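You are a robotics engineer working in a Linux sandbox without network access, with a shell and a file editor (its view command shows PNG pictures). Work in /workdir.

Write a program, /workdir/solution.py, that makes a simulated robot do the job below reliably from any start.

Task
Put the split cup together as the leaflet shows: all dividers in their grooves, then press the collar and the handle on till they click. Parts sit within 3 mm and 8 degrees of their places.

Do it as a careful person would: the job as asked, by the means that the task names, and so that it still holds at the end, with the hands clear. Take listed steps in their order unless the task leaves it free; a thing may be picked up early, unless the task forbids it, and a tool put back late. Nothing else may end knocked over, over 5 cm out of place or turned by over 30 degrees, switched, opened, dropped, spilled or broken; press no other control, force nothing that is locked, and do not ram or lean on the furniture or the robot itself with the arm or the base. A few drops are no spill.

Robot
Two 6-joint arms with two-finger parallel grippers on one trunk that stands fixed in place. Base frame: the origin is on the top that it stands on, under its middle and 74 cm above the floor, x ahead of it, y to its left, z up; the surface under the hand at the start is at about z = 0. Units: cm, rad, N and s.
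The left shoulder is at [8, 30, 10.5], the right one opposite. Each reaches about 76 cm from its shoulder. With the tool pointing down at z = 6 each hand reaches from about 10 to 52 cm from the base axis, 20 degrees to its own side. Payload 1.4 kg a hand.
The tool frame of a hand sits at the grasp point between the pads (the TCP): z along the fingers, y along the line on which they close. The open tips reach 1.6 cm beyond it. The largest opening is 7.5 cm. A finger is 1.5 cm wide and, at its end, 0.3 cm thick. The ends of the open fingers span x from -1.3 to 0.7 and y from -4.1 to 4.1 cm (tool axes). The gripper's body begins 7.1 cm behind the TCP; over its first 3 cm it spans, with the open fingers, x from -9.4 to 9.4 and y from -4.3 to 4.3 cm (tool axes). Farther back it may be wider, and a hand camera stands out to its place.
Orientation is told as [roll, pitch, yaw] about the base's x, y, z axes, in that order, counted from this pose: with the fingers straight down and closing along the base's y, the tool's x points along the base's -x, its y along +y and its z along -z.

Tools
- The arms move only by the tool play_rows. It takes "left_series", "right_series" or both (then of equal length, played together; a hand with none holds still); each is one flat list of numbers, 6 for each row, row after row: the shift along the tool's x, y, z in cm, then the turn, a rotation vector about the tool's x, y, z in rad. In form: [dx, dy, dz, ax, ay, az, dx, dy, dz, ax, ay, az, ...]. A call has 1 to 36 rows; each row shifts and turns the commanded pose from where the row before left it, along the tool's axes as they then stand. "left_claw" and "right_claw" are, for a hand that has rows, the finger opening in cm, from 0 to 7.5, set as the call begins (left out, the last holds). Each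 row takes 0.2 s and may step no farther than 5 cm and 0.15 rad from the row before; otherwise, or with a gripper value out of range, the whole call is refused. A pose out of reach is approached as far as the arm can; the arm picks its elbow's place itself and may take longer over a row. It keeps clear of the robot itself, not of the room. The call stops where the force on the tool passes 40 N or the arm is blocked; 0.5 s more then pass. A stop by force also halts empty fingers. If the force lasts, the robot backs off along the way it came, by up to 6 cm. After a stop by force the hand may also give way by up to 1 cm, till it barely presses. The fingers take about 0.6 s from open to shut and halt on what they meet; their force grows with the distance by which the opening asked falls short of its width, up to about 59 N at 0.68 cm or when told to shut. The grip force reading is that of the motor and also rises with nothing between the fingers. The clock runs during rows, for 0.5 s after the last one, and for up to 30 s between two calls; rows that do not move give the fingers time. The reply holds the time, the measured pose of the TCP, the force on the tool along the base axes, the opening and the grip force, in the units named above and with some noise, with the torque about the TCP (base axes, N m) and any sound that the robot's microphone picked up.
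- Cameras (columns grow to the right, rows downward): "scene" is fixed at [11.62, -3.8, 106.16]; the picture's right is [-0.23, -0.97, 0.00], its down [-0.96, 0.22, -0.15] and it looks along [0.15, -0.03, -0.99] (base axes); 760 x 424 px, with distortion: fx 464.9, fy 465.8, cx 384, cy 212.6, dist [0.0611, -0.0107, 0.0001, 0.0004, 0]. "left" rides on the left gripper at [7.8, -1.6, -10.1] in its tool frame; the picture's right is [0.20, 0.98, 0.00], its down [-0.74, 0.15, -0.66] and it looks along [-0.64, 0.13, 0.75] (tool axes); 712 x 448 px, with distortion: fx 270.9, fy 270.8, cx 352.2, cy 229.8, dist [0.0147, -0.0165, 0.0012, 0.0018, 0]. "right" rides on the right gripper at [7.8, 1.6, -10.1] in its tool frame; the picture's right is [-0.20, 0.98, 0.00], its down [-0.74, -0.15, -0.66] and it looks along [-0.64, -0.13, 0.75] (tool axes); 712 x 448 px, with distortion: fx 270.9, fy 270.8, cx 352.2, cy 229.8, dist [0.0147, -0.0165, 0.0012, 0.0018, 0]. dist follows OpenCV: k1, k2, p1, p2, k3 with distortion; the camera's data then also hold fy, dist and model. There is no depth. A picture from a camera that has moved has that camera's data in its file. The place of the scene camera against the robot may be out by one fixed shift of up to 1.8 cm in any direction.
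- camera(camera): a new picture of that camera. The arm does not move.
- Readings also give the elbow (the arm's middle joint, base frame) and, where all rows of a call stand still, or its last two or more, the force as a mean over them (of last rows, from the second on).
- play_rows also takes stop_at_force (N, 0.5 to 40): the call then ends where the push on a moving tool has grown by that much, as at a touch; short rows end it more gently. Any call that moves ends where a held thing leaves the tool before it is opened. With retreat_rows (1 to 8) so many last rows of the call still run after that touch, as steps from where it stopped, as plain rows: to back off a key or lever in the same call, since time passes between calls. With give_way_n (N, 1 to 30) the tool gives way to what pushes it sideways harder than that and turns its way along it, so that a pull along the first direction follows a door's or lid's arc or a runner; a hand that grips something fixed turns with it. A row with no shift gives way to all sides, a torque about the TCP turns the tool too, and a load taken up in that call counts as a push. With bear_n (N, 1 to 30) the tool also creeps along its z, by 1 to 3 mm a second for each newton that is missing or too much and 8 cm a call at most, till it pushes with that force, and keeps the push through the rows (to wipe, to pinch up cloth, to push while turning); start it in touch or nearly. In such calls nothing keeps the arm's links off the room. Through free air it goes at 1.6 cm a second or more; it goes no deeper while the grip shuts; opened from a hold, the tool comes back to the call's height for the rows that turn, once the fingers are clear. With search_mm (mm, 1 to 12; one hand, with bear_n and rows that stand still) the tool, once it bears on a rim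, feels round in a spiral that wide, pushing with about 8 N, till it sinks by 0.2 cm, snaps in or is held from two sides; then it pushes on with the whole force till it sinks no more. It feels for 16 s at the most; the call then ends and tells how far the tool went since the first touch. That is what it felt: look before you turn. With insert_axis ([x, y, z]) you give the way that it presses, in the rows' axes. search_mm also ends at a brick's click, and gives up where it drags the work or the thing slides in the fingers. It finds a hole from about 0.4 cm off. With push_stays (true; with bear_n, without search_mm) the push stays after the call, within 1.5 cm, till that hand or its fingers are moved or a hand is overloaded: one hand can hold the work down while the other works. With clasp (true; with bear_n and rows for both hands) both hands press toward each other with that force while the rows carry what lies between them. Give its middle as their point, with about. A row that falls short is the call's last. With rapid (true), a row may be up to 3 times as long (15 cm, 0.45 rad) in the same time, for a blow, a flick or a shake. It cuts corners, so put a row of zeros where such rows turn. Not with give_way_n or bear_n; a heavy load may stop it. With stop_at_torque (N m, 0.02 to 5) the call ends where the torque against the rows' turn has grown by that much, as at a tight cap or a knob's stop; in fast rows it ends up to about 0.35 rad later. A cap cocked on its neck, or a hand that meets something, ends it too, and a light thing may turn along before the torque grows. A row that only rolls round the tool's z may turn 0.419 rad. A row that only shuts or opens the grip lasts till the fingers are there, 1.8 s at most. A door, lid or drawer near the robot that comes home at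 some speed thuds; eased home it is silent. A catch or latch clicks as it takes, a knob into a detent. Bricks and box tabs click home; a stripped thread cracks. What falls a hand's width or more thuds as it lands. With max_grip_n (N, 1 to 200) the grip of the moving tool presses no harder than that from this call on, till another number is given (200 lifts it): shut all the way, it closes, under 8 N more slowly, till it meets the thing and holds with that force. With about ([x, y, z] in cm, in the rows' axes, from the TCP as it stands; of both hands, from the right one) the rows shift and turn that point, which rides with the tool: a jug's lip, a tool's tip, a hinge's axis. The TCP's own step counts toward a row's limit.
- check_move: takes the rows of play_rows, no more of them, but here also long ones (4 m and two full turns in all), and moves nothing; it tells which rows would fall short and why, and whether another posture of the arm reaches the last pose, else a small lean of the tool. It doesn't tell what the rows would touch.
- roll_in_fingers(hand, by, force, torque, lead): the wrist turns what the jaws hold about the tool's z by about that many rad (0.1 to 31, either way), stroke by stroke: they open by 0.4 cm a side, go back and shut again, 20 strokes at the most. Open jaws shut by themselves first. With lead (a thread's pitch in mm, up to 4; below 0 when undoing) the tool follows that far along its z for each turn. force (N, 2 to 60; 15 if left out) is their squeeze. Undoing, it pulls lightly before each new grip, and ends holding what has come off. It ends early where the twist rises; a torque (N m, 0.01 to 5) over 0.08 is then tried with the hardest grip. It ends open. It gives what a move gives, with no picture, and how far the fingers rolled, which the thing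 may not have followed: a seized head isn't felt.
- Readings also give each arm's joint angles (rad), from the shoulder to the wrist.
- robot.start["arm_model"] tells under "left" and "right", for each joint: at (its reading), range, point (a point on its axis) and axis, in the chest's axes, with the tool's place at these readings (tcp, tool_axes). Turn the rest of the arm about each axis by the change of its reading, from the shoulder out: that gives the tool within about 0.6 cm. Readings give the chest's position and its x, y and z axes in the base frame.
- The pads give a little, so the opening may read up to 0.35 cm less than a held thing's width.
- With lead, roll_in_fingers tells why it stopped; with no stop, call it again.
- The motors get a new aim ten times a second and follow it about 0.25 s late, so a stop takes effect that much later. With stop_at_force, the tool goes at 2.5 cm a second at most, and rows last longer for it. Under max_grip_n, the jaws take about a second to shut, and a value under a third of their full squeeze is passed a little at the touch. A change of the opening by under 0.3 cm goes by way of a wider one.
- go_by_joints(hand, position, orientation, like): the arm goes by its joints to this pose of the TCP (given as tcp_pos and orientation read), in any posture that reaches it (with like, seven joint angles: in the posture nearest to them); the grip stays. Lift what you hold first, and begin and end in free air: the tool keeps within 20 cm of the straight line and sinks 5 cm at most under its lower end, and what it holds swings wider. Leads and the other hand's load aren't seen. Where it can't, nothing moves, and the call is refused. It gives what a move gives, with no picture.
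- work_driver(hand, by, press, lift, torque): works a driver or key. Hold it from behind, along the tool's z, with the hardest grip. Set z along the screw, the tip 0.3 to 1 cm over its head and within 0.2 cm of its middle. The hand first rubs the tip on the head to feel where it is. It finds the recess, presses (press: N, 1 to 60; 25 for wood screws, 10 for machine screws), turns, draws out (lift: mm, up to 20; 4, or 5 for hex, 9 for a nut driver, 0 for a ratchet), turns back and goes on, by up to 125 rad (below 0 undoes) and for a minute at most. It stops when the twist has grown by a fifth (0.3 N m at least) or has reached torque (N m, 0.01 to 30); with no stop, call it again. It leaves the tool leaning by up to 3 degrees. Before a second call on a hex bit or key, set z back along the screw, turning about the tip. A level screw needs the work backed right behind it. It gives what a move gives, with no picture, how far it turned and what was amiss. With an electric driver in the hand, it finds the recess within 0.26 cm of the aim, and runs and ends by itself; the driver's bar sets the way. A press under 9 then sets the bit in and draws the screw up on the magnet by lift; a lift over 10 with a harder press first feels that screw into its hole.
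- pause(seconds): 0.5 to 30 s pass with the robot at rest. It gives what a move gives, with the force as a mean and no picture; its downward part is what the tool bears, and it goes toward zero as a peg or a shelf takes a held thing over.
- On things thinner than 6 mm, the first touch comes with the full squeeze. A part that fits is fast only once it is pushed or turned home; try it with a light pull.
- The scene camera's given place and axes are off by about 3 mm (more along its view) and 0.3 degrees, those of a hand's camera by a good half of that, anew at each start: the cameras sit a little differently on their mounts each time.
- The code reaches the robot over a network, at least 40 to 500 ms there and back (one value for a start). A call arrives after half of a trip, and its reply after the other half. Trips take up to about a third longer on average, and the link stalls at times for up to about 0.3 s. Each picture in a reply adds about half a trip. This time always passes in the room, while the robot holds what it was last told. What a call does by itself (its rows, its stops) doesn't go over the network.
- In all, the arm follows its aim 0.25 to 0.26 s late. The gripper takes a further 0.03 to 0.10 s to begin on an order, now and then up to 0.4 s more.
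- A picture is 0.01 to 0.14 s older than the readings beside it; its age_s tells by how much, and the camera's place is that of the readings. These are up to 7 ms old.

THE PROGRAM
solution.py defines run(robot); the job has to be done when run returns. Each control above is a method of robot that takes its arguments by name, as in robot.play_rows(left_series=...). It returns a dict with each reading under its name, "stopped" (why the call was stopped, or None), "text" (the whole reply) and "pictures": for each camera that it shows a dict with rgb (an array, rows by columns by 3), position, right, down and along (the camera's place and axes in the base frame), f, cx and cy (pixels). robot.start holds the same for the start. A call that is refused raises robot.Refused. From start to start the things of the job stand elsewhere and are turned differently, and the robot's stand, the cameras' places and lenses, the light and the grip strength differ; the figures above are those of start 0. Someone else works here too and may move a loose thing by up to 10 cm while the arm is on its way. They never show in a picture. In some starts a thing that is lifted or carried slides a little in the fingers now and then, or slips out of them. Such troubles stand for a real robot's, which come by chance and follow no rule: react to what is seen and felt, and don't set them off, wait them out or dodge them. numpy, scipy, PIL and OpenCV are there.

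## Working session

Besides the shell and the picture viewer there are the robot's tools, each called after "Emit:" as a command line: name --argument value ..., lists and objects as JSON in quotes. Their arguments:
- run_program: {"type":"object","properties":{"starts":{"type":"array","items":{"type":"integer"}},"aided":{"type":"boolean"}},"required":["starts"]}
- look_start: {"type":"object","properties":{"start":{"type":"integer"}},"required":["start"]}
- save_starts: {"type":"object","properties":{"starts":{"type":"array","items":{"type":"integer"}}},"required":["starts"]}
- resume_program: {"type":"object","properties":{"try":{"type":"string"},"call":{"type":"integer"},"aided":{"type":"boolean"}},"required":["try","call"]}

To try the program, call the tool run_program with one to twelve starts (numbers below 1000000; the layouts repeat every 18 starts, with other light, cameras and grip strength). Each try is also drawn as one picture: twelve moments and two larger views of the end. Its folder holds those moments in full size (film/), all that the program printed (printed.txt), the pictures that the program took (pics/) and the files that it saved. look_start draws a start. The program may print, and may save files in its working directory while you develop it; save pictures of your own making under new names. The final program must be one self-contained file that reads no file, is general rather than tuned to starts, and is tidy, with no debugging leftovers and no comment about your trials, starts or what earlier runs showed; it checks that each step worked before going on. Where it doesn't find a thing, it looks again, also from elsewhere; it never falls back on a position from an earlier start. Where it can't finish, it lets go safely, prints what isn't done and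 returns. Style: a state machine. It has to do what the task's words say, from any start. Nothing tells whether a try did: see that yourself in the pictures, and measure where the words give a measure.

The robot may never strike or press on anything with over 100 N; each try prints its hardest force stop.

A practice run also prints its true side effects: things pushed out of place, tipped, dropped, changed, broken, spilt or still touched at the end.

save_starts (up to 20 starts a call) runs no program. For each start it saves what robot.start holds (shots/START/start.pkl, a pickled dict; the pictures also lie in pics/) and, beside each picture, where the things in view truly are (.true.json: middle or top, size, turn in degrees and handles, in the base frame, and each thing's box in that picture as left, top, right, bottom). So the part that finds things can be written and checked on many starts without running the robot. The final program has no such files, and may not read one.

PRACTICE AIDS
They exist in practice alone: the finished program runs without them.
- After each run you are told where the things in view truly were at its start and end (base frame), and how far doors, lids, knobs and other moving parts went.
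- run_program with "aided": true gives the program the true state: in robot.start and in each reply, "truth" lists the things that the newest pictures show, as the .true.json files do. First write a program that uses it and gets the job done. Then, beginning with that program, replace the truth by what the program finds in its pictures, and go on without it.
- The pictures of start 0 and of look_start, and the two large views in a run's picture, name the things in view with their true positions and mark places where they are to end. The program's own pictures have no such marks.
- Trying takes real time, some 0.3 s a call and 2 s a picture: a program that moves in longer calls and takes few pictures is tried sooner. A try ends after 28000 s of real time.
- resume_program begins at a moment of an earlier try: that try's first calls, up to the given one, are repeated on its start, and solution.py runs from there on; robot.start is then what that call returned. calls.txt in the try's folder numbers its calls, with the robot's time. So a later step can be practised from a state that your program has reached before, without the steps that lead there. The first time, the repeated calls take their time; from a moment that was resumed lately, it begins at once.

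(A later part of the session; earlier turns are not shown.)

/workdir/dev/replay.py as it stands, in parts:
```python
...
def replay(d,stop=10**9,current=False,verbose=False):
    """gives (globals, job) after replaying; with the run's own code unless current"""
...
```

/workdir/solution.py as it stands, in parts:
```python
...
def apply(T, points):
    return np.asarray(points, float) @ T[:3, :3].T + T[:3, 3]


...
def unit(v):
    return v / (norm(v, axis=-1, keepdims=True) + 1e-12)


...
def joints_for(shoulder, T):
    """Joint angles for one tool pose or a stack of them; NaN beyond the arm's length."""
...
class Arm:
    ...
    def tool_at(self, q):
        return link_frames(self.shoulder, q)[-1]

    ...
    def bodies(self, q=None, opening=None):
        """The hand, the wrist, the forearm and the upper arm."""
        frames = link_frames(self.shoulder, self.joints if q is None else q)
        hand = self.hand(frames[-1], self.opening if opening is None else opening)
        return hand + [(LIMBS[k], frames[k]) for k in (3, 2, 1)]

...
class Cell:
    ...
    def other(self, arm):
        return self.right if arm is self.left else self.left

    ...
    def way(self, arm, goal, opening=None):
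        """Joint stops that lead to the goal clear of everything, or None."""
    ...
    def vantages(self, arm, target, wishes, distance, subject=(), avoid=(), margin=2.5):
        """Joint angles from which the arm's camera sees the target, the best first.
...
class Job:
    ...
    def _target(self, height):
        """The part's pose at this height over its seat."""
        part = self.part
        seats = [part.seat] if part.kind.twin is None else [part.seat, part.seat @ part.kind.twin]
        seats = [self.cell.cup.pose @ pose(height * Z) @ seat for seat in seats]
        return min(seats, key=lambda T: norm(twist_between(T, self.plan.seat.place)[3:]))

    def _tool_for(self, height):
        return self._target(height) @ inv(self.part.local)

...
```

```bash
cd /workdir; cat src/f_cell.py src/g_plan.py
```

```text
# ---------------------------------------------------------------- the work cell

class Trouble(Exception):
    """A step did not work out; the state machine takes stock and tries again."""


FIT_NOISE = spread(0.015, 0.0015)
GOOD_FIT = 0.42
VIEW_AXES = np.array([tool_axes(radians(heading), radians(tilt), radians(roll))
                      for heading in range(-180, 180, 15) for tilt in (-5, 8, 20, 32, 45, 58)
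                      for roll in (0, 30, -30, 60, -60, 90, -90)])


class SceneCamera:
    name = "scene"

    def __init__(self, robot, belief):
        self.robot, self.belief, self.frame = robot, belief, None
        self.slot = belief.new_slot([1.0] * 3 + [0.006] * 3)

    def picture(self):
        view = View(self.robot.camera(camera="scene")["pictures"]["scene"])
        self.frame = view.frame
        return view

    def camera(self):
        return self.belief.guess(self.frame, self.slot)


class Cell:
    """What is known of the things and the arms, and the ways to look at them and move among them."""

    def __init__(self, robot):
        self.belief = belief = Belief()
        self.arms = self.left, self.right = Arm(robot, "left", belief), Arm(robot, "right", belief)
        self.scene = SceneCamera(robot, belief)
        self.board, self.cup = Thing(belief, "board"), Thing(belief, "cup", CUP)
        self.parts = [Thing(belief, *step) for step in STEPS]

    def other(self, arm):
        return self.right if arm is self.left else self.left

    def fixtures(self):
        if not self.board.known:
            return [(POLE, HERE), (UNSURVEYED, HERE)]
        T = self.board.pose
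        on_board = [(BOARD, HERE), (LEAFLET, HERE), *FITTINGS]
        return [(TABLE, HERE), (POLE, HERE)] + [(solid, T @ place) for solid, place in on_board]

    def things(self, *but):
        return [(thing.kind.solid, thing.pose) for thing in [self.cup, *self.parts] if thing.known and thing not in but]

    def obstacles(self, arm, *but):
        return self.fixtures() + self.things(arm.load, *but) + self.other(arm).bodies()

    def level_at(self, point):
        """The height of what a thing at this place rests on."""
        x, y, _ = apply(inv(self.board.pose), point)
        return BOARD_TOP if BOARD.low[0] < x < BOARD.high[0] and BOARD.low[1] < y < BOARD.high[1] else 0.0

    # -- seeing

    def _in_the_way(self, eye, thing, grow=0.06):
        """What may hide the thing, in the camera's frame."""
        solids = [(solid, T, grow) for solid, T in self.things(thing)]
        if self.board.known:
            solids += [(solid, T, 0.05) for solid, T in self.fixtures()[3:]]
            if thing.kind.solid.shade == "dark":
                solids.append((BOARD, self.board.pose, 0.25))
        solids += [(solid, T, 0.3 + grow) for arm in self.arms if arm is not eye for solid, T in arm.bodies()]
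        back = inv(eye.camera().pose)
        return [(solid, back @ T, by) for solid, T, by in solids]

    def _members(self, thing):
        return [(thing.kind.solid, HERE)] + [(NEST, HERE)] * (thing is self.cup)

    def sight(self, eye, view, thing, need=GOOD_FIT):
        """Fits a thing where it is believed to be; a good fit goes into the belief and is given back."""
        guess = eye.camera().inverse() @ thing.guess()
        cov = self.belief.spread_of(guess) + FIT_NOISE
        fit = view.locate(self._members(thing), guess.pose, cov, self._in_the_way(eye, thing))
        DBG_fit(self, eye, view, thing, guess, fit, need)  #DBG
        if fit.merit < need:
            return None
        self.belief.absorb(guess, cov, fit)
        return fit

    def look(self, eye, *things):
        """One picture; gives those of the things that were seen where they are believed to be."""
        view = eye.picture()
        return [thing for thing in things if thing.known and self.sight(eye, view, thing)]

    def _lying(self, thing, T, shift, turn, lean):
        """The covariance of a thing that lies at about this pose."""
        middle = pose(apply(T, thing.kind.solid.middle))
        return carry_spread(spread([shift, shift, 0.03 + 3 * lean], [lean, lean, turn]), middle, T)

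    def lay(self, thing, T, shift=1.0, turn=0.1, lean=0.015):
        """Believes that the thing lies at about this pose; the cup also tells where the board is."""
        if thing is self.cup:
            level = pose((*T[:2, 3], BOARD_TOP), rz(yaw_of(T)))
            self.board.put(None, level, spread([shift, shift, 0.03], [0.002, 0.002, turn]))
            self.cup.put(self.board, HERE, spread([0.06, 0.06, 0.01], [0.002, 0.002, 0.01]))
        else:
            thing.put(self.board, inv(self.board.pose) @ T, self._lying(thing, T, shift, turn, lean))

    def _seeds(self, eye, view, thing, near):
        """Places where the thing's middle may be: patches of its colour, or for the cup all that both arms reach."""
        frame, solid = eye.camera().pose, thing.kind.solid
        if thing is self.cup:
            seeds = np.array([(x, y, 5.0) for x in range(23, 42, 6) for y in range(-21, 16, 5)])
            return list(seeds[view.open_to_view(apply(inv(frame), seeds))])
        xs, ys = np.meshgrid(np.arange(10, 54, 0.5), np.arange(-52, 44, 0.5))
        heights = np.full_like(xs, BOARD_TOP + 0.6 * min(solid.high - solid.low))
        grid = apply(inv(frame), np.stack([xs, ys, heights], axis=-1))
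        seeds = list(apply(frame, view.blobs(solid.shade, grid, solid.radius, self._in_the_way(eye, thing, 0.5), 5)))
        return seeds if near is None else [near] + [seed for seed in seeds if norm(seed - near) < 12][:2]

    def search(self, eye, view, thing, near=None, lean=0.015):
        """Searches the picture, or its part near a place, for a thing that lies loose; gives merit and pose."""
        thing.forget()
        kind, camera = thing.kind, eye.camera()
        back, eye_at, members = inv(camera.pose), camera.pose[:3, 3], self._members(thing)
        others = self._in_the_way(eye, thing)

        def slide(rank, level, T, by):
            middle = apply(T, kind.solid.middle)
            reach = by * view.focal[0] / max(apply(back, middle)[2], 5)
            score, found = view.slide(members, back @ T, reach, scale=2 + int(reach > 40))
            ray = apply(camera.pose @ found, kind.solid.middle) - eye_at
            return score * 0.93 ** bool(rank), rank, level, shifted(T, eye_at + ray * (middle[2] - eye_at[2]) / min(ray[2], -1) - middle)

        slid = []
        for seed in self._seeds(eye, view, thing, near):
            level = self.level_at(seed) if self.board.known else BOARD_TOP
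            slid += [slide(rank, level, kind.resting(rz(yaw) @ rest, *seed[:2], level), 2 + 0.25 * kind.solid.radius)
                     for rank, rest in enumerate(kind.rests) for yaw in np.arange(0, 2 * pi, pi / 12)]
        if thing is self.cup:
            members += [(part.kind.solid, part.holder) for part in self.parts if part.holder is not None]
        slid = [max((slide(rank, level, kind.resting(rz(turn) @ T[:3, :3], *apply(T, kind.solid.middle)[:2], level), 1.0)
                     for turn in (-0.09, 0, 0.09)), key=lambda s: s[0])
                for _, rank, level, T in sorted(slid, key=lambda s: -s[0])[:40]]
        best = 0.0, None
        for _, rank, level, T in sorted(slid, key=lambda s: -s[0])[:8]:
            cov = self._lying(thing, T, 0.6, 0.12, lean) + carry_spread(self.belief.spread_of(camera), camera.pose, T)
            fit = view.locate(members, back @ T, cov, others)
            in_sight = view.open_to_view(apply(fit.pose, kind.solid.points), others).mean()
            merit = fit.merit * min(1.0, 1.5 * in_sight) * 0.95 ** bool(rank)
            if merit > best[0]:
                seen = camera.pose @ fit.pose
                upright = rz(rotvec(seen[:3, :3] @ T[:3, :3].T)[2]) @ T[:3, :3]
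                best = merit, seen if lean > 0.1 else kind.resting(upright, *apply(seen, kind.solid.middle)[:2], level)
        DBG_search(self, eye, view, thing, best)  #DBG
        return best

    # -- moving

    def clearance(self, arm, q, obstacles, opening=None, enough=3.0):
        bodies = arm.bodies(q, opening)
        load = [(arm.load.kind.solid, bodies[2][1] @ arm.load.local)] if arm.load else []
        return min(gap(bodies + load, obstacles, enough), gap(bodies[:4] + load, bodies[-1:], enough))

    def _raised(self, arm, q, by):
        """The joints for the tool or its load higher up, leaning outward where the wrist cannot keep its way."""
        T, pivot = arm.tool_at(q), np.zeros(3)
        if arm.load:
            corners = apply(arm.load.local, arm.load.kind.solid.corners)
            heights = apply(T, corners)[:, 2]
            pivot = corners[heights < heights.min() + 1].mean(0)
        place, offsets = apply(T, pivot) + by * Z, arm.belief.mean[arm.offsets]
        for _ in range(4):
            lifted = joints_for(arm.shoulder, shifted(T, place - apply(T, pivot)))
            if not np.isfinite(lifted).all():
                break
            q = np.clip(lifted, JOINT_LOW + JOINT_ROOM + offsets, JOINT_HIGH - JOINT_ROOM + offsets)
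            T = arm.tool_at(q)
        return q

    def way(self, arm, goal, opening=None):
        """Joint stops that lead to the goal clear of everything, or None."""
        start, obstacles = arm.joints, self.obstacles(arm)
        ends = [self.clearance(arm, q, obstacles, opening) for q in (start, goal)]
        up, down = ([self._raised(arm, q, height) for height in (2, 4.5, 7.5, 11)] for q in (start, goal))
        climbs = sorted(((i, j) for i in range(5) for j in range(5)), key=sum)
        ways = [up[:i] + down[:j][::-1] + [goal] for i, j in climbs]
        for _ in range(16):
            middle = self._raised(arm, start + (goal - start) * DICE.uniform(), DICE.uniform(3, 14))
            middle = np.clip(middle + DICE.normal(0, 0.25, 6), JOINT_LOW + 0.2, JOINT_HIGH - 0.2)
            ways.append(up[:DICE.integers(4)] + [middle] + down[:DICE.integers(4)][::-1] + [goal])
        tips, legs = [arm.tool_at(q)[:3, 3] for q in (start, goal)], {}

        def free(a, b, wanted):
            """The leg keeps the wanted clearance, or near the way's two ends about what they have."""
            count = int(np.abs(b - a) @ [45, 45, 40, 25, 20, 10] / 2.5) + 2
            for k in sorted(range(1, count + 1), key=lambda k: -(k & -k)):
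                q = a + (b - a) * k / count
                tip = arm.tool_at(q)[:3, 3]
                need = min(wanted, *(end - 0.15 + 0.3 * max(norm((tip - at)[:2]), norm(tip - at) - 5) for end, at in zip(ends, tips)))
                if need > -0.3 and self.clearance(arm, q, obstacles, opening, need + 0.01) < need:
                    return False
            return True

        for wanted in (2.5, 1.0):
            for stops in ways:
                for a, b in zip([start] + stops, stops):
                    if (id(a), id(b), wanted) not in legs:
                        legs[id(a), id(b), wanted] = free(a, b, wanted)
                    if not legs[id(a), id(b), wanted]:
                        break
                else:
                    return stops
        return None

    def move(self, arm, goal, opening=None):
        """Goes to these joint angles; the other arm makes way if it must."""
        stops = self.way(arm, goal, opening)
        if stops is None and not self.other(arm).load:
            self.park(self.other(arm), make_way=False)
            stops = self.way(arm, goal, opening)
        if stops is None or not arm.travel(stops, opening):
            raise Trouble(f"the {arm.name} arm found no free way")

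    def park(self, arm, make_way=True):
        goal = np.array([0.2 * np.sign(arm.shoulder[1]), -0.25, -0.1, -0.3, 0, 0])
        if norm(goal - arm.joints) > 0.2:
            stops = self.way(arm, goal)
            if stops is not None:
                arm.travel(stops)

    def vantages(self, arm, target, wishes, distance, subject=(), avoid=(), margin=2.5):
        """Joint angles from which the arm's camera sees the target, the best first.

        `wishes` are the directions to look along. The `subject` things do not count as being in the way.
        """
        eye = arm.mount[:3, 3]
        poses, costs = [], []
        for slant, extra in ((0.33, 0.0), (0.5, 0.15)):
            directions = VIEW_AXES @ unit(np.array([-slant, -0.05 * eye[1], 1]))
            off = np.arccos(np.clip(directions @ unit(np.array(wishes, float)).T, -1, 1)).min(1)
            for stretch in (1.0, 1.15, 1.35, 1.6):
                stack = np.tile(HERE, (len(VIEW_AXES), 1, 1))
                stack[:, :3, :3], stack[:, :3, 3] = VIEW_AXES, target - stretch * distance * directions - VIEW_AXES @ eye
                poses.append(stack)
                costs.append(off + extra + 0.8 * (stretch - 1))
        poses, costs = np.vstack(poses), np.concatenate(costs)
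        keep = (arm.room(poses) > 1.5 * JOINT_ROOM) & (poses[:, 2, 3] > (7.0 if self.board.known else 19.0))
        poses, joints = poses[keep], joints_for(arm.shoulder, poses[keep])
        costs = costs[keep] + 0.06 * norm(joints - arm.joints, axis=1)
        obstacles = self.obstacles(arm) + list(avoid)
        screens = self.things(arm.load, *subject) + self.other(arm).bodies() + list(avoid)
        spots = target + 1.5 * np.vstack([np.zeros(3), X, -X, Y, -Y])
        for k in np.argsort(costs)[:400]:
            if self.clearance(arm, joints[k], obstacles, 7.5, margin) >= margin:
                at = apply(poses[k], eye)
                if np.mean(sum(s.hides(apply(inv(T), at), apply(inv(T), spots)) for s, T in screens) > 0) < 0.3:
                    yield joints[k]

    def watch(self, arm, target, wishes, distance, **options):
        """Brings an empty hand's camera to bear on the target. Gives False if it cannot."""
        for _, q in zip(range(4), self.vantages(arm, np.array(target, float), wishes, distance, **options)):
            stops = self.way(arm, q, 7.5)
            if stops is not None:
                return arm.travel(stops, 7.5)
        return False


# ---------------------------------------------------------------- choosing grips

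HOVER = 1.6


@dataclass
class Hold:
    """An arm with a grip on a part at some pose, and how awkward that is."""
    arm: Arm
    grip: Grip
    place: np.ndarray
    cost: float


@dataclass
class Plan:
    """How to pick a part up, and then to seat it, hand it over, or put it down in a handier way."""
    pick: Hold
    cost: float
    seat: Hold = None
    meeting: np.ndarray = None
    spot: np.ndarray = None


class Planner:
    def __init__(self, cell, part):
        self.cell, self.part, self.kind = cell, part, part.kind
        self.obstacles = cell.fixtures() + cell.things(part)
        seat = cell.cup.pose @ part.seat
        seats = [seat] if self.kind.twin is None else [seat, seat @ self.kind.twin]
        self.seatings = [hold for T in seats for hold in self.holds(T, self.kind.seating, self.kind.entry + HOVER, 0.5)]
        self._meetings = {}

    def hold(self, arm, grip, place, rise, slack=None):
        """The hold, if the hand reaches it, and `rise` above it, and fits there."""
        T = place @ grip.tool
        room = arm.room(np.array([T, shifted(T, rise * Z)])).min()
        if room < JOINT_ROOM:
            return None
        bodies = arm.bodies(joints_for(arm.shoulder, T), grip.opening if slack is None else grip.width + slack)
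        around = self.obstacles + [(self.kind.solid, place)]
        bulk = min(gap(bodies[2:], around, 2.5), gap(bodies[:4], bodies[-1:], 2.5))
        if bulk < 0.7 or gap([(s, shifted(P, 0.1 * Z)) for s, P in bodies[:2]], around, 0.1) < 0.03:
            return None
        fingers = gap(bodies[:2], self.obstacles[3:], 0.8)
        return Hold(arm, grip, place, grip.cost + 0.04 / room + 0.3 * (2.5 - bulk) + (0.8 - fingers))

    def holds(self, place, grips, rise, slack=None):
        found = (self.hold(arm, grip, place, rise, slack) for arm in self.cell.arms for grip in grips)
        return sorted(filter(None, found), key=lambda hold: hold.cost)

    def picks(self, place):
        down = [grip for grip in self.kind.seating + self.kind.carrying if (place @ grip.tool)[2, 2] < -0.45]
        return self.holds(place, down, 2.5)

    def meeting(self, giver, gives, seat):
        """Where in the air the seating hand can take the part from the other one: (cost, pose) or None."""
        key = giver.name, id(gives), id(seat.grip)
        if key not in self._meetings:
            self._meetings[key] = self._find_meeting(giver, gives, seat.arm, seat.grip)
        return self._meetings[key]

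    def _find_meeting(self, giver, gives, taker, takes):
        between = gap(giver.hand(gives.tool, gives.width + 1.0), taker.hand(takes.tool, takes.opening), 2.0)
        if between < 0.5:
            return None
        spots = [(x, y, z) for x in (24, 30, 36, 42) for y in (-10, -3, 3, 10) for z in (15, 19, 23)]
        tools = np.tile(HERE, (len(spots), len(MEETING_AXES), 1, 1))
        tools[..., :3, :3], tools[..., :3, 3] = MEETING_AXES, np.array(spots)[:, None]
        places = tools.reshape(-1, 4, 4) @ inv(takes.tool)
        room = np.minimum.reduce([giver.room(places @ gives.tool), giver.room(places @ gives.tool @ pose(-3 * Z)),
                                  taker.room(places @ takes.tool), taker.room(places @ takes.tool @ pose(-4 * Z))])
        for k in np.argsort(0.01 * places[:, 2, 3] - np.minimum(room, 0.4))[:60]:
            if room[k] < 2 * JOINT_ROOM:
                break
            one = giver.bodies(joints_for(giver.shoulder, places[k] @ gives.tool), gives.width)
            two = taker.bodies(joints_for(taker.shoulder, places[k] @ takes.tool), takes.opening)
            if min(gap(one + two + [(self.kind.solid, places[k])], self.obstacles), gap(one[4:], two), gap(one, two[4:])) >= 3:
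                return 0.04 / room[k] + 0.5 * (2.0 - between), places[k]
        return None

    def onward(self, pick, limit=np.inf):
        """The best way to the seat for a part in this hold, if it costs less than the limit."""
        best, tried = None, 0
        for seat in self.seatings:
            cost = pick.cost + seat.cost
            if seat.arm is pick.arm and seat.grip is pick.grip and cost < limit:
                best, limit = Plan(pick, cost, seat), cost
        for seat in self.seatings:
            cost = pick.cost + seat.cost + 3.0
            if seat.arm is not pick.arm and cost < limit and tried < 4:
                tried += 1
                meeting = self.meeting(pick.arm, pick.grip, seat)
                if meeting and cost + meeting[0] < limit:
                    limit = cost + meeting[0]
                    best = Plan(pick, limit, seat, meeting[1])
        return best

    def from_rest(self, picks, limit=np.inf):
        best = None
        for pick in picks:
            best = self.onward(pick, best.cost if best else limit) or best
        return best

    def spots(self, place):
        """Free places on the board for the part, lying as it does now but turned any way."""
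        board, solid = self.cell.board.pose, self.kind.solid
        for x, y in ((13, 0), (20, 0), (9, 14), (0, 14), (-9, 13), (-17, 13), (26, 5), (-20, 0.5)):
            centre = apply(board, (x, y, 0))
            for yaw in np.arange(0, 2 * pi, pi / 6):
                spot = self.kind.resting(rz(yaw) @ place[:3, :3], *centre[:2], BOARD_TOP)
                if gap([(solid, spot)], self.obstacles[3:], 1.0) >= 1.0:
                    yield spot

    def set_down(self, picks, place, limit=np.inf):
        """The best plan that first puts the part down somewhere else."""
        best, options = None, []
        for spot in self.spots(place):
            for pick in picks:
                T = spot @ pick.grip.tool
                room = pick.arm.room(np.array([T, shifted(T, 2.5 * Z)])).min()
                if room > JOINT_ROOM:
                    options.append((spot, pick))
        onward = {}
        for spot, pick in options:
            if id(spot) not in onward:
                onward[id(spot)] = self.from_rest(self.picks(spot)[:8], limit - 2.0)
            then = onward[id(spot)]
            if then and 2.0 + pick.cost + then.cost < limit:
                down = self.hold(pick.arm, pick.grip, spot, 2.5)
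                if down and 2.0 + pick.cost + down.cost + then.cost < limit:
                    limit = 2.0 + pick.cost + down.cost + then.cost
                    best = Plan(pick, limit, spot=spot)
        return best

    def plan(self, shunned=()):
        """The best plan for the part as it lies; `shunned` grips have failed before."""
        place = self.part.pose
        picks = self.picks(place)
        for pick in picks:
            pick.cost += 0.8 * sum(grip is pick.grip for grip in shunned)
        picks.sort(key=lambda pick: pick.cost)
        best = self.from_rest(picks)
        return best or self.set_down(picks, place)


MEETING_AXES = np.array([tool_axes(radians(heading), radians(tilt), radians(roll))
                         for heading in range(-120, 121, 20) for tilt in (15, 35, 55, 75, 95)
                         for roll in range(-90, 91, 30)])
```

```bash
cd /workdir; cat src/h_job.py dev/dbg.py dev/build.py dev/replay.py dev/t2.py dev/lg dev/fits.py
```

```text
# ---------------------------------------------------------------- the job

class Job:
    """The state machine. Each state does one step, checks it, and gives the next state."""

    def __init__(self, robot):
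        self.robot, self.cell = robot, Cell(robot)
        self.done, self.shunned = [], []
        self.part = self.plan = self.arm = None
        self.setbacks = 0

    def run(self):
        state = self.survey
        while state:
            DBG("STATE", state.__name__, self.part and self.part.name)  #DBG
            try:
                state = state()
            except (Trouble, self.robot.Refused) as trouble:
                DBG("TROUBLE", trouble)  #DBG
                self.setbacks += 1
                state = self.recover if self.setbacks < 3 else None

    def recover(self):
        return None

    # -- finding the cup and the parts

    def _overviews(self):
        """Takes one picture after another of the place where the work can be."""
        cell = self.cell
        for arm, target, wish in ((cell.right, (32, -8, 3), (0.4, 0.45, -0.8)), (cell.right, (33, -26, 2), (0.5, 0.0, -0.85)),
                                  (cell.left, (34, 8, 3), (0.0, -0.6, -0.8)), (cell.right, (42, -12, 2), (0.5, 0.4, -0.8)),
                                  (cell.left, (33, 24, 2), (0.5, 0.0, -0.85)), (cell.right, (24, -38, 2), (0.1, -0.5, -0.85))):
            cell.park(cell.other(arm))
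            if cell.watch(arm, target, [wish], 27):
                yield arm, arm.picture()

    def survey(self):
        cell = self.cell
        for arm in cell.arms:
            cell.park(arm)
        for arm, view in self._overviews():
            merit, T = cell.search(arm, view, cell.cup)
            if merit > 0.55:
                cell.lay(cell.cup, T, 3.0, 0.15)
                for part in cell.parts:
                    if part.holder is not None:
                        part.put(cell.board, part.holder, spread([0.15, 0.05, 0.03], [0.02, 0.005, 0.015]))
                if cell.sight(arm, view, cell.cup) and self._calibrate(arm) and self._calibrate(cell.other(arm)):
                    return self.choose
                for thing in (cell.board, cell.cup, *cell.parts):
                    thing.forget()
        raise Trouble("the cup is not to be seen")

    def _calibrate(self, arm):
        """Looks at the cup from several sides, which tells the errors of the arm's readings."""
        cell, toward = self.cell, -np.sign(arm.shoulder[1])
        cell.park(cell.other(arm))
        seen = 0
        for wish, distance in (((0.1, 0.6 * toward, -0.8), 27), ((0.65, 0.3 * toward, -0.7), 22), ((-0.2, 0.6 * toward, -0.75), 22)):
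            if cell.watch(arm, apply(cell.cup.pose, (0, 0, 5)), [wish], distance, subject=[cell.cup], margin=4.0):
                seen += cell.cup in cell.look(arm, cell.cup, *cell.parts)
        return seen >= 2

    def choose(self):
        left = [part for part in self.cell.parts if part not in self.done]
        if not left:
            return None
        self.part, self.shunned, self.setbacks = left[0], [], 0
        return self.make_plan if self.part.known else self.find

    def _look_closely(self, place, lean=0.015):
        """Searches for the part around this place from near by; True if it is there."""
        cell, part = self.cell, self.part
        part.forget()
        for arm in sorted(cell.arms, key=lambda arm: norm(place - arm.shoulder)):
            outward = unit((place - arm.shoulder) * [1, 1, 0])
            cell.park(cell.other(arm))
            if cell.watch(arm, place, [rz(a) @ (0.55 * outward - 0.8 * Z) for a in (0, 0.8, -0.8)], 19):
                view = arm.picture()
                cell.sight(arm, view, cell.cup)
                merit, T = cell.search(arm, view, part, place, lean)
                if merit > 0.55:
                    cell.lay(part, T, lean=lean)
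                    return bool(cell.sight(arm, view, part))
                return False
        return False

    def find(self):
        cell, part = self.cell, self.part
        rejected = []

        def pictures():
            for arm in cell.arms:
                cell.park(arm)
            yield cell.scene, cell.scene.picture()
            yield from self._overviews()

        for eye, view in pictures():
            cell.sight(eye, view, cell.cup)
            merit, T = cell.search(eye, view, part)
            if merit > 0.4:
                place = apply(T, part.kind.solid.middle)
                if all(norm(place - other) > 3 for other in rejected):
                    if self._look_closely(place):
                        return self.make_plan
                    rejected.append(place)
        raise Trouble(f"the {part.name} is not to be seen")

    def make_plan(self):
        self.plan = Planner(self.cell, self.part).plan(self.shunned)
        DBG_plan(self.plan)  #DBG
        if self.plan is None:
            raise Trouble(f"no grip reaches the {self.part.name}")
        return self.pick

    # -- gripping and letting go

    def _settle(self, arm, goal, within=0.1, tries=4):
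        """Brings the tool to the pose that `goal()` gives, as nearly as its joints allow."""
        for _ in range(tries):
            if not arm.go(goal()):
                raise Trouble(f"the {arm.name} hand was stopped")
            miss = twist_between(arm.pose, goal())
            if norm(miss[:3]) < within and norm(miss[3:]) < 0.02:
                break

    def _grasp(self, arm, grip):
        """Shuts the fingers, which draw the part between them into line."""
        part = self.part
        off = twist_between(arm.pose, part.pose @ grip.tool) * [1, 0, 1, 0, 1, 0]
        arm.set_fingers(0)
        DBG_arm(arm, "grasped", off)  #DBG
        if not grip.width - 0.6 < arm.opening < grip.width + 0.4:
            arm.set_fingers(grip.opening)
            raise Trouble(f"the fingers did not shut on the {part.name} as they should")
        cov = carry_spread(spread([0.15, 0.08, 0.15], [0.02, 0.04, 0.02]), grip.tool, HERE)
        part.put(arm, nudge(HERE, off) @ inv(grip.tool), cov)
        arm.load, arm.grip, self.arm = part, grip, arm

    def _see_load(self, *eyes):
        """Measures how the held part sits in the fingers, where it may have slid; False if it is not seen."""
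        cell, part, arm = self.cell, self.part, self.arm
        views = [(eye, eye.picture()) for eye in eyes]
        for eye, view in views:
            cell.sight(eye, view, cell.cup)
        for slide, turn in ((0.03, 0.006), (0.4, 0.12), (0.7, 0.35)):
            part.loosen(carry_spread(spread([slide, 0.01, slide], [0.004, turn, 0.004]), arm.grip.tool, HERE))
            if all([cell.sight(eye, view, part) for eye, view in views]):
                return True
        return False

    def _let_go(self, arm, parent, cov):
        part, T = arm.load, arm.load.pose
        arm.set_fingers(min(7.5, arm.grip.width + 0.6))
        part.put(parent, inv(parent.pose) @ T, cov)
        arm.load = None

    def pick(self):
        cell, part, arm, grip = self.cell, self.part, self.plan.pick.arm, self.plan.pick.grip

        def above(height):
            return shifted(part.pose @ grip.tool, height * Z)

        cell.park(cell.other(arm))
        top = max(h for h in (2.5, 3.5, 4.5) if h < 3 or arm.room(above(h)) > JOINT_ROOM)
        cell.move(arm, joints_for(arm.shoulder, above(top)), grip.opening)
        for height in (2.3, 0.0):
            if part not in cell.look(arm, cell.cup, part):
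                part.forget()
                raise Trouble(f"the {part.name} is no longer where it was")
            self._settle(arm, lambda: above(height), 0.15)
        self._grasp(arm, grip)
        arm.go(shifted(arm.pose, 2.5 * Z), step=0.8)
        DBG_arm(arm, "lifted")  #DBG
        if not self._see_load(arm):
            raise Trouble(f"the {part.name} did not come along")
        if self.plan.spot is not None:
            return self.set_down
        return self.bring if self.plan.meeting is None else self.hand_over

    def set_down(self):
        return None

    def hand_over(self):
        return None

    # -- putting a part in

    def _target(self, height):
        """The part's pose at this height over its seat."""
        part = self.part
        seats = [part.seat] if part.kind.twin is None else [part.seat, part.seat @ part.kind.twin]
        seats = [self.cell.cup.pose @ pose(height * Z) @ seat for seat in seats]
        return min(seats, key=lambda T: norm(twist_between(T, self.plan.seat.place)[3:]))

    def _tool_for(self, height):
        return self._target(height) @ inv(self.part.local)

    def _miss(self, height=0.0):
        """How the part is off that pose; the shift is that of its leading point."""
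        lead = pose(self.part.kind.solid.low[2] * Z * (self.part.kind is not HANDLE) - 2.3 * Z * (self.part.kind is HANDLE))
        return twist_between(self._target(height) @ lead, self.part.pose @ lead)

    def bring(self):
        cell, part, arm = self.cell, self.part, self.arm
        helper, entry = cell.other(arm), part.kind.entry
        goal = joints_for(arm.shoulder, self._tool_for(entry + HOVER))
        if not joint_room(goal) > 0:
            raise Trouble(f"the {part.name} cannot be put in as it is held")
        cell.move(arm, goal)
        avoid = arm.bodies(joints_for(arm.shoulder, self._tool_for(0)))[:5] + [(part.kind.solid, part.pose)]
        toward = -np.sign(helper.shoulder[1])
        target = apply(self._target(entry), (0, 0, -1.5 * (part.kind is HANDLE)))
        cell.watch(helper, target, [(0.55, 0.5 * toward, -0.65)], 20, subject=[cell.cup, *cell.parts], avoid=avoid[:5])
        DBG("helper", helper.pose[:3, 3], unit(target - helper.camera().pose[:3, 3]), norm(target - helper.camera().pose[:3, 3]))  #DBG
        return self.align

    def _line_up(self, height, looks):
        """Steers the part to this height over its seat until the cameras find it within its tolerance."""
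        arm, tolerance = self.arm, np.array(self.part.kind.tolerance)
        for _ in range(looks):
            for _ in range(4):
                if not arm.go(self._tool_for(height)):
                    raise Trouble(f"the {arm.name} hand was stopped")
                DBG("  go", self._miss(height)[:3], np.degrees(self._miss(height)[3:]))  #DBG
                if np.all(np.abs(self._miss(height)) < tolerance):
                    break
            if not self._see_load(arm, self.cell.other(arm)):
                raise Trouble(f"the {self.part.name} is not in the hand")
            DBG_miss(self, "lined", height)  #DBG
            if np.all(np.abs(self._miss(height)) < 1.3 * tolerance):
                break

    def align(self):
        entry = self.part.kind.entry
        if not self._see_load(self.arm, self.cell.other(self.arm)):
            raise Trouble(f"the {self.part.name} is not in the hand")
        DBG_miss(self, "arrived", entry + HOVER)  #DBG
        self._line_up(entry + 0.9, 1)
        self._line_up(entry + 0.3, 4)
        return self.engage

    def _down(self, *depths):
        """Twists that take the tool straight down by these depths."""
        return [np.r_[-depth * self.arm.pose[2, :3], 0, 0, 0] for depth in depths]

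    def engage(self):
        arm, entry = self.arm, self.part.kind.entry
        for depth in (1.2, 0.5):
            arm.steer(self._down(*np.arange(0.2, depth + 0.1, 0.25), depth, depth))
            DBG_arm(arm, "pushed", self._miss(entry)[:3])  #DBG
            self._see_load(arm, self.cell.other(arm))
            DBG_miss(self, "engaged", entry)  #DBG
            if self._miss(entry)[2] < -0.5:
                return self.lower
        arm.steer(self._down(-1.0, -1.8, -1.8))
        self.setbacks += 1
        return self.align if self.setbacks < 4 else None

    def lower(self):
        arm = self.arm
        for height in (4.0, 2.0, 0.4):
            arm.go(self._tool_for(height), step=0.7)
            DBG_arm(arm, "lowered", self._miss()[:3])  #DBG
        arm.steer(self._down(0.4, 0.8, 0.8))
        DBG_arm(arm, "home", self._miss()[:3])  #DBG
        self._see_load(arm, self.cell.other(arm))
        DBG_miss(self, "home", 0)  #DBG
        self._let_go(arm, self.cell.cup, spread(0.2, 0.03))
        arm.go(shifted(arm.pose, 4.0 * Z))
        return self.check

    def check(self):
        cell, part = self.cell, self.part
        for arm in cell.arms:
            cell.look(arm, cell.cup, part)
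        DBG_miss(self, "checked", 0)  #DBG
        DBG(DBG_truth(part.name.split()[-1]))  #DBG
        self.done.append(part)
        return self.choose if len(self.done) < 4 else None


def run(robot):
    robot = DBG_Robot(robot)  #DBG
    try:  #DBG
        Job(robot).run()  #DBG
    finally:  #DBG
        robot.dump()  #DBG
    return  #DBG
    Job(robot).run()
# dev-only helpers
import pickle, time, os
np.set_printoptions(precision=2, suppress=True, linewidth=190)
class _D: n=0; t=0; views=0; verbose=False; cpu=time.process_time(); save=True
def DBG(*a):
    if _D.verbose: print(f'[{_D.n} {_D.t:.0f}s]', *a)
    else:
        with open('log.txt','a') as f: print(f'[{_D.n} {_D.t:.0f}s]', *a, file=f)
class DBG_Robot:
    def __init__(s, r):
        s.r=r; s.start=r.start; s.Refused=r.Refused; s.log=[]
    def __getattr__(s, name):
        f=getattr(s.r,name)
        def call(**k):
            out=f(**k); _D.n+=1; _D.t=out.get('time',_D.t)
            rec=dict(out)
            if out.get('pictures'): rec['pictures']={c:{a:b for a,b in p.items() if a!='rgb'} for c,p in out['pictures'].items()}
            if out.get('pictures'):
                for c,p in out['pictures'].items(): rec['pictures'][c]['png']=cv2.imencode('.png',p['rgb'],[cv2.IMWRITE_PNG_COMPRESSION,1])[1]
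            s.log.append((name,k,rec)); _D.last=out
            if out.get('truth') is not None: _D.truth=out['truth']
            return out
        return call
    def dump(s):
        if _D.save: pickle.dump((dict(s.start,pictures={c:dict({a:b for a,b in p.items() if a!='rgb'},png=cv2.imencode('.png',p['rgb'])[1]) for c,p in (s.start.get('pictures') or {}).items()}),s.log),open('calls.pkl','wb'))
def DBG_reply(arm):
    r=arm.reply; t=r['text']
    odd=[l for l in t.split('\n') if not any(l.startswith(k) for k in ('time','left_','right_','chest'))and l.strip() and 'joints allow' not in l]
    if r['stopped'] or odd: DBG('!!',arm.name,r['stopped'],odd)
def DBG_overlay(view,members,T,others,label,prior=None,size=300):
    pts=[np.c_[px,np.array(view.measure(s.shade,px,ac,2)).T] for s,_,i,px,ac in view.group_edges(members,T,others)]
    if not pts: return
    pts=np.vstack(pts); lo,hi=pts[:,:2].min(0),pts[:,:2].max(0); c=((lo+hi)/2).astype(int); h=int(min(350,max(hi-lo)/2+14))
    im=cv2.copyMakeBorder(view.rgb[:,:,::-1],400,400,400,400,0)[c[1]+400-h:c[1]+400+h,c[0]+400-h:c[0]+400+h]; z=size/(2*h)
    im=cv2.resize(im,(size,size),interpolation=cv2.INTER_CUBIC); im=np.clip(255*(im/255.)**0.75*1.1,0,255).astype(np.uint8)
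    for x,y,off,st in pts: cv2.circle(im,(int((x-c[0]+h+.5)*z),int((y-c[1]+h+.5)*z)),1 if z>1.8 else 0,(0,255,0) if st>0.02 and abs(off)<0.9 else (0,0,255),-1)
    if view.size[0]==712: im=im[::-1,::-1].copy()
    cv2.putText(im,label,(2,12),0,0.42,(0,255,255)); os.makedirs('fits',exist_ok=True); _D.views+=1
    cv2.imwrite(f'fits/{_D.n:04d}_{_D.views:04d}.jpg',im,[cv2.IMWRITE_JPEG_QUALITY,92])
def DBG_fit(cell,eye,view,thing,guess,fit,need):
    d=twist_between(guess.pose,fit.pose)
    if fit.count==0: return
    DBG(f'   {eye.name[0]}:{thing.name:20s} merit {fit.merit:.2f} n {fit.count} mis {fit.misfit:.0f}',d[:3],np.degrees(d[3:]).round(1),'' if fit.merit>=need else 'REJ')
    DBG_overlay(view,cell._members(thing),fit.pose,cell._in_the_way(eye,thing),f'{_D.n} {eye.name[0]} {thing.name} {fit.merit:.2f}')
def DBG_search(cell,eye,view,thing,best):
    DBG(f'   search {eye.name}:{thing.name} {best[0]:.2f}',None if best[1] is None else (apply(best[1],thing.kind.solid.middle),round(np.degrees(yaw_of(best[1]))),best[1][2,:3]))
    if best[1] is not None: DBG_overlay(view,cell._members(thing),inv(eye.camera().pose)@best[1],(),f'{_D.n} S {eye.name[0]} {thing.name} {best[0]:.2f}')

def DBG_truth(name):
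    return [(x['centre'],x.get('yaw'),x.get('tilt')) for x in getattr(_D,'truth',[]) if name in x['name']]
def DBG_arm(arm,*a):
    r=arm.reply
    DBG(*a,arm.name,'lag',arm.lag,'F',r.get(arm.name+'_mean force',r[arm.name+'_wrist_force']),'open',arm.opening,'grip',r[arm.name+'_grip_force'])
def DBG_plan(p):
    if p is None: return DBG('no plan')
    def g(h):
        T=h.place@h.grip.tool; return f"{h.arm.name} w{h.grip.width} at{h.grip.tool[:3,3].round(1)} z{T[:3,2].round(1)} x{T[:3,0].round(1)} room{h.arm.room(T):.2f} c{h.cost:.1f}"
    DBG('PLAN',g(p.pick),'| seat',p.seat and g(p.seat),'| meet',None if p.meeting is None else p.meeting[:3,3].round(),'| spot',None if p.spot is None else p.spot[:3,3].round())
def DBG_miss(job,label,h):
    m=job._miss(h); c=job.cell; g=c.cup.guess().inverse()@job.part.guess(); s=np.sqrt(np.diag(c.belief.spread_of(g)))
    DBG(label,f'h={h:.2f}',m[:3],np.degrees(m[3:]).round(1),'sd',s[:3],np.degrees(s[3:]).round(1),'inhand',(lambda t:np.r_[t[:3],np.degrees(t[3:])].round(2))(twist_between(HERE,job.part.local@job.arm.grip.tool)) if job.arm.load else '')
import sys,glob,re
# usage: build.py [final | extra.py]
def source(final=False,extra=None):
    files=sorted(glob.glob('/workdir/src/*.py')); parts=[open(f).read().rstrip()+'\n\n\n' for f in files]
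    if final: return ''.join(l for l in ''.join(parts).splitlines(True) if '#DBG' not in l).rstrip()+'\n'
    return parts[0]+open('/workdir/dev/dbg.py').read()+'\n\n'+''.join(parts[1:])+(open(extra).read() if extra else '')
if __name__=='__main__':
    a=sys.argv[1] if len(sys.argv)>1 else None
    s=source(a=='final',None if a=='final' else a); compile(s,'solution.py','exec'); open('/workdir/solution.py','w').write(s); print(len(s.splitlines()),'lines')
import sys,pickle,os,time; sys.path.insert(0,'/workdir/dev'); from build import source
import cv2
class End(BaseException): pass
class Replay:
    class Refused(Exception): pass
    def __init__(s,d,stop=10**9):
        s.start,s.log=pickle.load(open(d+'/calls.pkl','rb')); s.i=0; s.stop=stop
        s.start=s.dec(s.start)
    def dec(s,r):
        r=dict(r)
        if r.get('pictures'): r['pictures']={c:dict(p,rgb=cv2.imdecode(p['png'],1)) for c,p in r['pictures'].items()}
        return r
    def __getattr__(s,name):
        def call(**k):
            if s.i>=min(len(s.log),s.stop): raise End('end')
            n,a,r=s.log[s.i]
            if n!=name or a.get('camera')!=k.get('camera') or (('left_series' in a)!=('left_series' in k)): raise End(f'diverged at {s.i}: {n} {list(a)} vs {name} {list(k)}')
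            s.i+=1; return s.dec(r)
        return call
def replay(d,stop=10**9,current=False,verbose=False):
    """gives (globals, job) after replaying; with the run's own code unless current"""
    d=os.path.abspath(d); G={'__name__':'builtins'}; exec(compile(source() if current else open(d+'/solution.py').read(),'sol','exec'),G)
    os.makedirs('/tmp/w',exist_ok=True); os.chdir('/tmp/w'); os.system('rm -rf fits log.txt'); G['_D'].save=False; G['_D'].verbose=verbose
    job=G['Job'](G['DBG_Robot'](Replay(d,stop)))
    try: job.run()
    except End as e: print('replay:',e)
    G['_D'].verbose=True
    return G,job
import sys,pickle,json,os,time; sys.path.insert(0,'/workdir/dev'); from build import source
exec(source()); _D.verbose=True
os.makedirs('/tmp/w',exist_ok=True); os.chdir('/tmp/w')
class R:
    def __init__(s,st): s.start=st
    def camera(s,camera): return s.start
def gname(h):
    k=h.grip; T=h.place@k.tool
    return f"{h.arm.name[0]} w{k.width} at{k.tool[:3,3].round(1)} z{T[:3,2].round(1)} room{h.arm.room(T):.2f} c{h.cost:.1f}"
for i in map(int,sys.argv[2:]):
    c=Cell(R(pickle.load(open(f'/workdir/shots/{i}/start.pkl','rb'))))
    tr={x['name']:x for x in json.load(open(f'/workdir/shots/{i}/pics/000_scene.true.json'))['things']}
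    c.lay(c.cup,pose(np.array(tr['split cup']['centre'])+[0,1.1,0],rz(-pi/2)))
    for p in c.parts[:4]: p.put(c.board,p.holder,spread(.1,.01))
    x=tr['spout collar']; c.lay(c.parts[4],pose((*x['centre'][:2],1.8),rz(radians(x['yaw'])))@pose((1.35,0,0)))
    x=tr['cup handle']; c.lay(c.parts[5],HANDLE.resting(rz(radians(x['yaw']))@HANDLE.rests[0 if x['tilt']==90 else 2],*x['centre'][:2],1.8))
    for k,p in enumerate(c.parts):
        if str(k) in sys.argv[1]:
            t=time.time(); P=Planner(c,p); pl=P.plan()
            print(i,p.name[:9],f'{time.time()-t:.1f}s seatings',len(P.seatings),pl and (gname(pl.pick),pl.seat and gname(pl.seat).split(' z')[1],None if pl.meeting is None else pl.meeting[:3,3].round().tolist(),None if pl.spot is None else pl.spot[:3,3].round().tolist()))
        p.put(c.cup,p.seat,spread(.1,.01))
#!/bin/bash
# usage: lg rundir from to [all]
awk -v a=${2:-0} -v b=${3:-99999} '{n=substr($1,2)+0; if(n>=a&&n<=b)print}' /workdir/runs/$1*/log.txt | (if [ -z "$4" ]; then grep -v 'merit.*\] *$'; else cat; fi) | sed 's/  */ /g; s/\[ /[/g; s/ \]/]/g; s/ [0-9]*s\]/]/; s/array//g; s/ divider//; s/\([ [-]\)0\./\1./g' | cut -c1-${W:-170}
import cv2,sys,glob,numpy as np
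# usage: fits.py rundir first last [cols] [size]
d,a,b=sys.argv[1],int(sys.argv[2]),int(sys.argv[3]); cols=int(sys.argv[4]) if len(sys.argv)>4 else 5; sz=int(sys.argv[5]) if len(sys.argv)>5 else 300
fs=[f for f in sorted(glob.glob(d+'/fits/*.jpg')) if a<=int(f.split('/')[-1][:4])<=b]
ims=[cv2.resize(cv2.imread(f),(sz,sz),interpolation=cv2.INTER_AREA) for f in fs][:20]
while len(ims)%cols: ims.append(ims[0]*0)
cv2.imwrite('/tmp/a.png',np.vstack([np.hstack(ims[j:j+cols]) for j in range(0,len(ims),cols)])); print(len(fs))
```

View /workdir/start0/pics/000_scene.png

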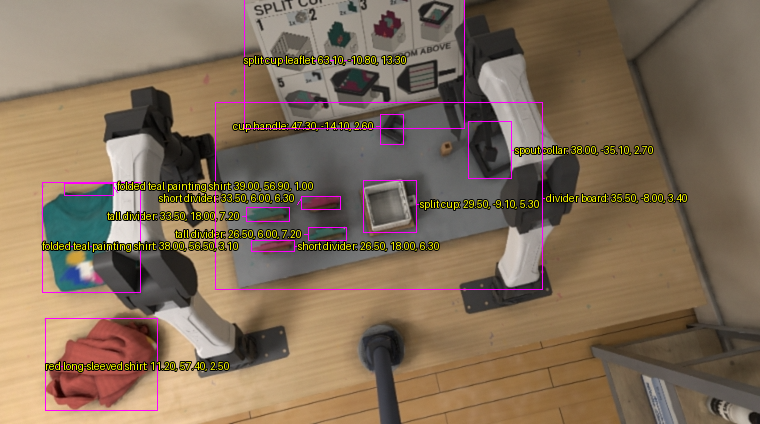

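```bash
cd /workdir; ls -la --time-style=full-iso runs/ | tail -20; ls runs/006*6*/ | head -20; tail -5 runs/006*6*/calls.txt | cut -c1-200; head -5 runs/006*6*/calls.txt | cut -c1-200; dev/lg '006*6' 150 999 | tail -20
```

```text
total 52
drwxr-xr-x 13 agent agent 4096 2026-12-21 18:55:02.084307441 +0000 .
drwxr-xr-x  8 agent agent 4096 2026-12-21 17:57:40.828188841 +0000 ..
drwxr-xr-x  4 agent agent 4096 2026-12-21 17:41:23.664155163 +0000 002_start0
drwxr-xr-x  4 agent agent 4096 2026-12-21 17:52:30.268178137 +0000 003_start8
drwxr-xr-x  5 agent agent 4096 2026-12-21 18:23:25.860242089 +0000 004_start0
drwxr-xr-x  5 agent agent 4096 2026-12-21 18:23:58.660243220 +0000 004_start14
drwxr-xr-x  5 agent agent 4096 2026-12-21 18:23:59.172243237 +0000 004_start2
drwxr-xr-x  5 agent agent 4096 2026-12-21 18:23:31.092242269 +0000 004_start4
drwxr-xr-x  5 agent agent 4096 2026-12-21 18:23:26.960242127 +0000 004_start6
drwxr-xr-x  5 agent agent 4096 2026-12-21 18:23:30.488242249 +0000 004_start9
drwxr-xr-x  5 agent agent 4096 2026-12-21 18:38:49.508273922 +0000 005_start0
drwxr-xr-x  5 agent agent 4096 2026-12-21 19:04:25.744326867 +0000 006_start2
drwxr-xr-x  5 agent agent 4096 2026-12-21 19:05:20.692328761 +0000 006_start6
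calls.pkl
calls.txt
film
film.png
fits
log.txt
pics
printed.txt
solution.py
153 229.1 s play_rows
154 229.2 s camera
155 235.0 s play_rows
156 236.7 s camera
157 236.9 s camera
1 2.0 s play_rows
2 4.1 s play_rows
3 6.8 s play_rows
4 6.9 s camera
5 23.5 s play_rows
[152] grasped [.03 . .09 -. . .] left lag [.05 . .02] F [1.53, .24, 1.13] open .19 grip 49.8
[153] lifted left lag [.03 -.04 .39] F [.6, .1, .0] open .19 grip 50.0
[154] l:cup merit .38 n 26 mis 1 [.01 -.27 -.12] [-.2 .1 -.2] REJ
[154] STATE bring second short
[155] helper [32.76 -35.49 28.24] [.21 .62 -.76] 30.605952748299508
[155] STATE align second short
[157] TROUBLE the second short is not in the hand
[157] STATE recover second short
```

```bash
cd /workdir/dev; stat -c '%w %y %n' ../runs/006_start6/* ../solution.py | cut -c1-140; cat > /tmp/v.py <<'E'
import sys; sys.path.insert(0,'/workdir/dev')
from replay import *
t=time.time(); G,job=replay('/workdir/runs/006_start6',155); print(time.time()-t); globals().update({k:v for k,v in G.items() if k!='__name__'})
cell=job.cell; arm=job.arm; helper=cell.other(arm); part=job.part
avoid = arm.bodies(joints_for(arm.shoulder, job._tool_for(0)))[:5]
target = apply(job._target(6.15), (0, 0, 0)); print(target, arm.pose)
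for m in (2.5,1.5):
  for sub,av in (([cell.cup,*cell.parts],avoid),([cell.cup,*cell.parts],[])):
    t=time.time(); v=list(cell.vantages(helper,target,[(0.55,0.5,-0.65)],20,subject=sub,avoid=av,margin=m)); print(m,len(av),len(v),time.time()-t)
    for q in v[:3]:
        T=helper.tool_at(q); e=apply(T,helper.mount[:3,3]); print('  ',T[:3,3],unit(target-e),norm(target-e),cell.way(helper,q,7.5) is not None)
E
python3 /tmp/v.py
```

```text
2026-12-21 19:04:33.164327123 +0000 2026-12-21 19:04:33.208327125 +0000 ../runs/006_start6/calls.pkl
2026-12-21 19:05:20.624328759 +0000 1970-01-01 00:00:00.000000000 +0000 ../runs/006_start6/calls.txt
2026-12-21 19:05:20.624328759 +0000 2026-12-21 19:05:20.624328759 +0000 ../runs/006_start6/film
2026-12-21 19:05:20.624328759 +0000 1970-01-01 00:00:00.000000000 +0000 ../runs/006_start6/film.png
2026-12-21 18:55:27.860308330 +0000 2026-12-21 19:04:32.972327117 +0000 ../runs/006_start6/fits
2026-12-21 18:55:05.168307548 +0000 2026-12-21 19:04:33.093294448 +0000 ../runs/006_start6/log.txt
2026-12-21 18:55:03.660307496 +0000 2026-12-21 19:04:30.613975014 +0000 ../runs/006_start6/pics
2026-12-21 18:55:03.400307487 +0000 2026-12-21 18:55:03.400307487 +0000 ../runs/006_start6/printed.txt
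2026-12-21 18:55:02.088307441 +0000 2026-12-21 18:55:02.092772769 +0000 ../runs/006_start6/solution.py
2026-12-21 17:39:11.204150598 +0000 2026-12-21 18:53:38.201776647 +0000 ../solution.py
replay: end
100.77771925926208
[ 27.49 -12.52   8.35] [[ -0.     1.     0.    27.23]
 [  0.87   0.    -0.49 -12.48]
 [ -0.49  -0.    -0.87  18.85]
 [  0.     0.     0.     1.  ]]
2.5 5 0 2.2825961112976074
2.5 0 3 2.5189733505249023
   [ 19.96 -16.24  16.51] [ 0.47  0.63 -0.61] 22.999999999978233 False
   [ 20.81 -20.72  18.5 ] [ 0.58  0.44 -0.68] 26.999999999975923 True
   [ 18.07 -18.78  18.95] [ 0.47  0.63 -0.61] 26.999999999974445 False
1.5 5 6 2.410936117172241
   [ 25.46 -22.16  14.67] [ 0.5   0.65 -0.57] 22.999999999978222 True
   [ 20.91 -19.85  14.67] [ 0.76  0.32 -0.57] 22.999999999978225 True
   [ 25.35 -21.99  14.88] [ 0.52  0.74 -0.43] 22.99999999997822 True
1.5 0 32 3.0210001468658447
   [ 23.83 -19.63  16.9 ] [ 0.63  0.48 -0.61] 22.999999999978233 True
   [ 21.38 -14.34  14.67] [ 0.47  0.63 -0.61] 19.999999999981075 False
   [ 25.89 -20.54  16.72] [ 0.46  0.51 -0.73] 22.999999999978222 True
```

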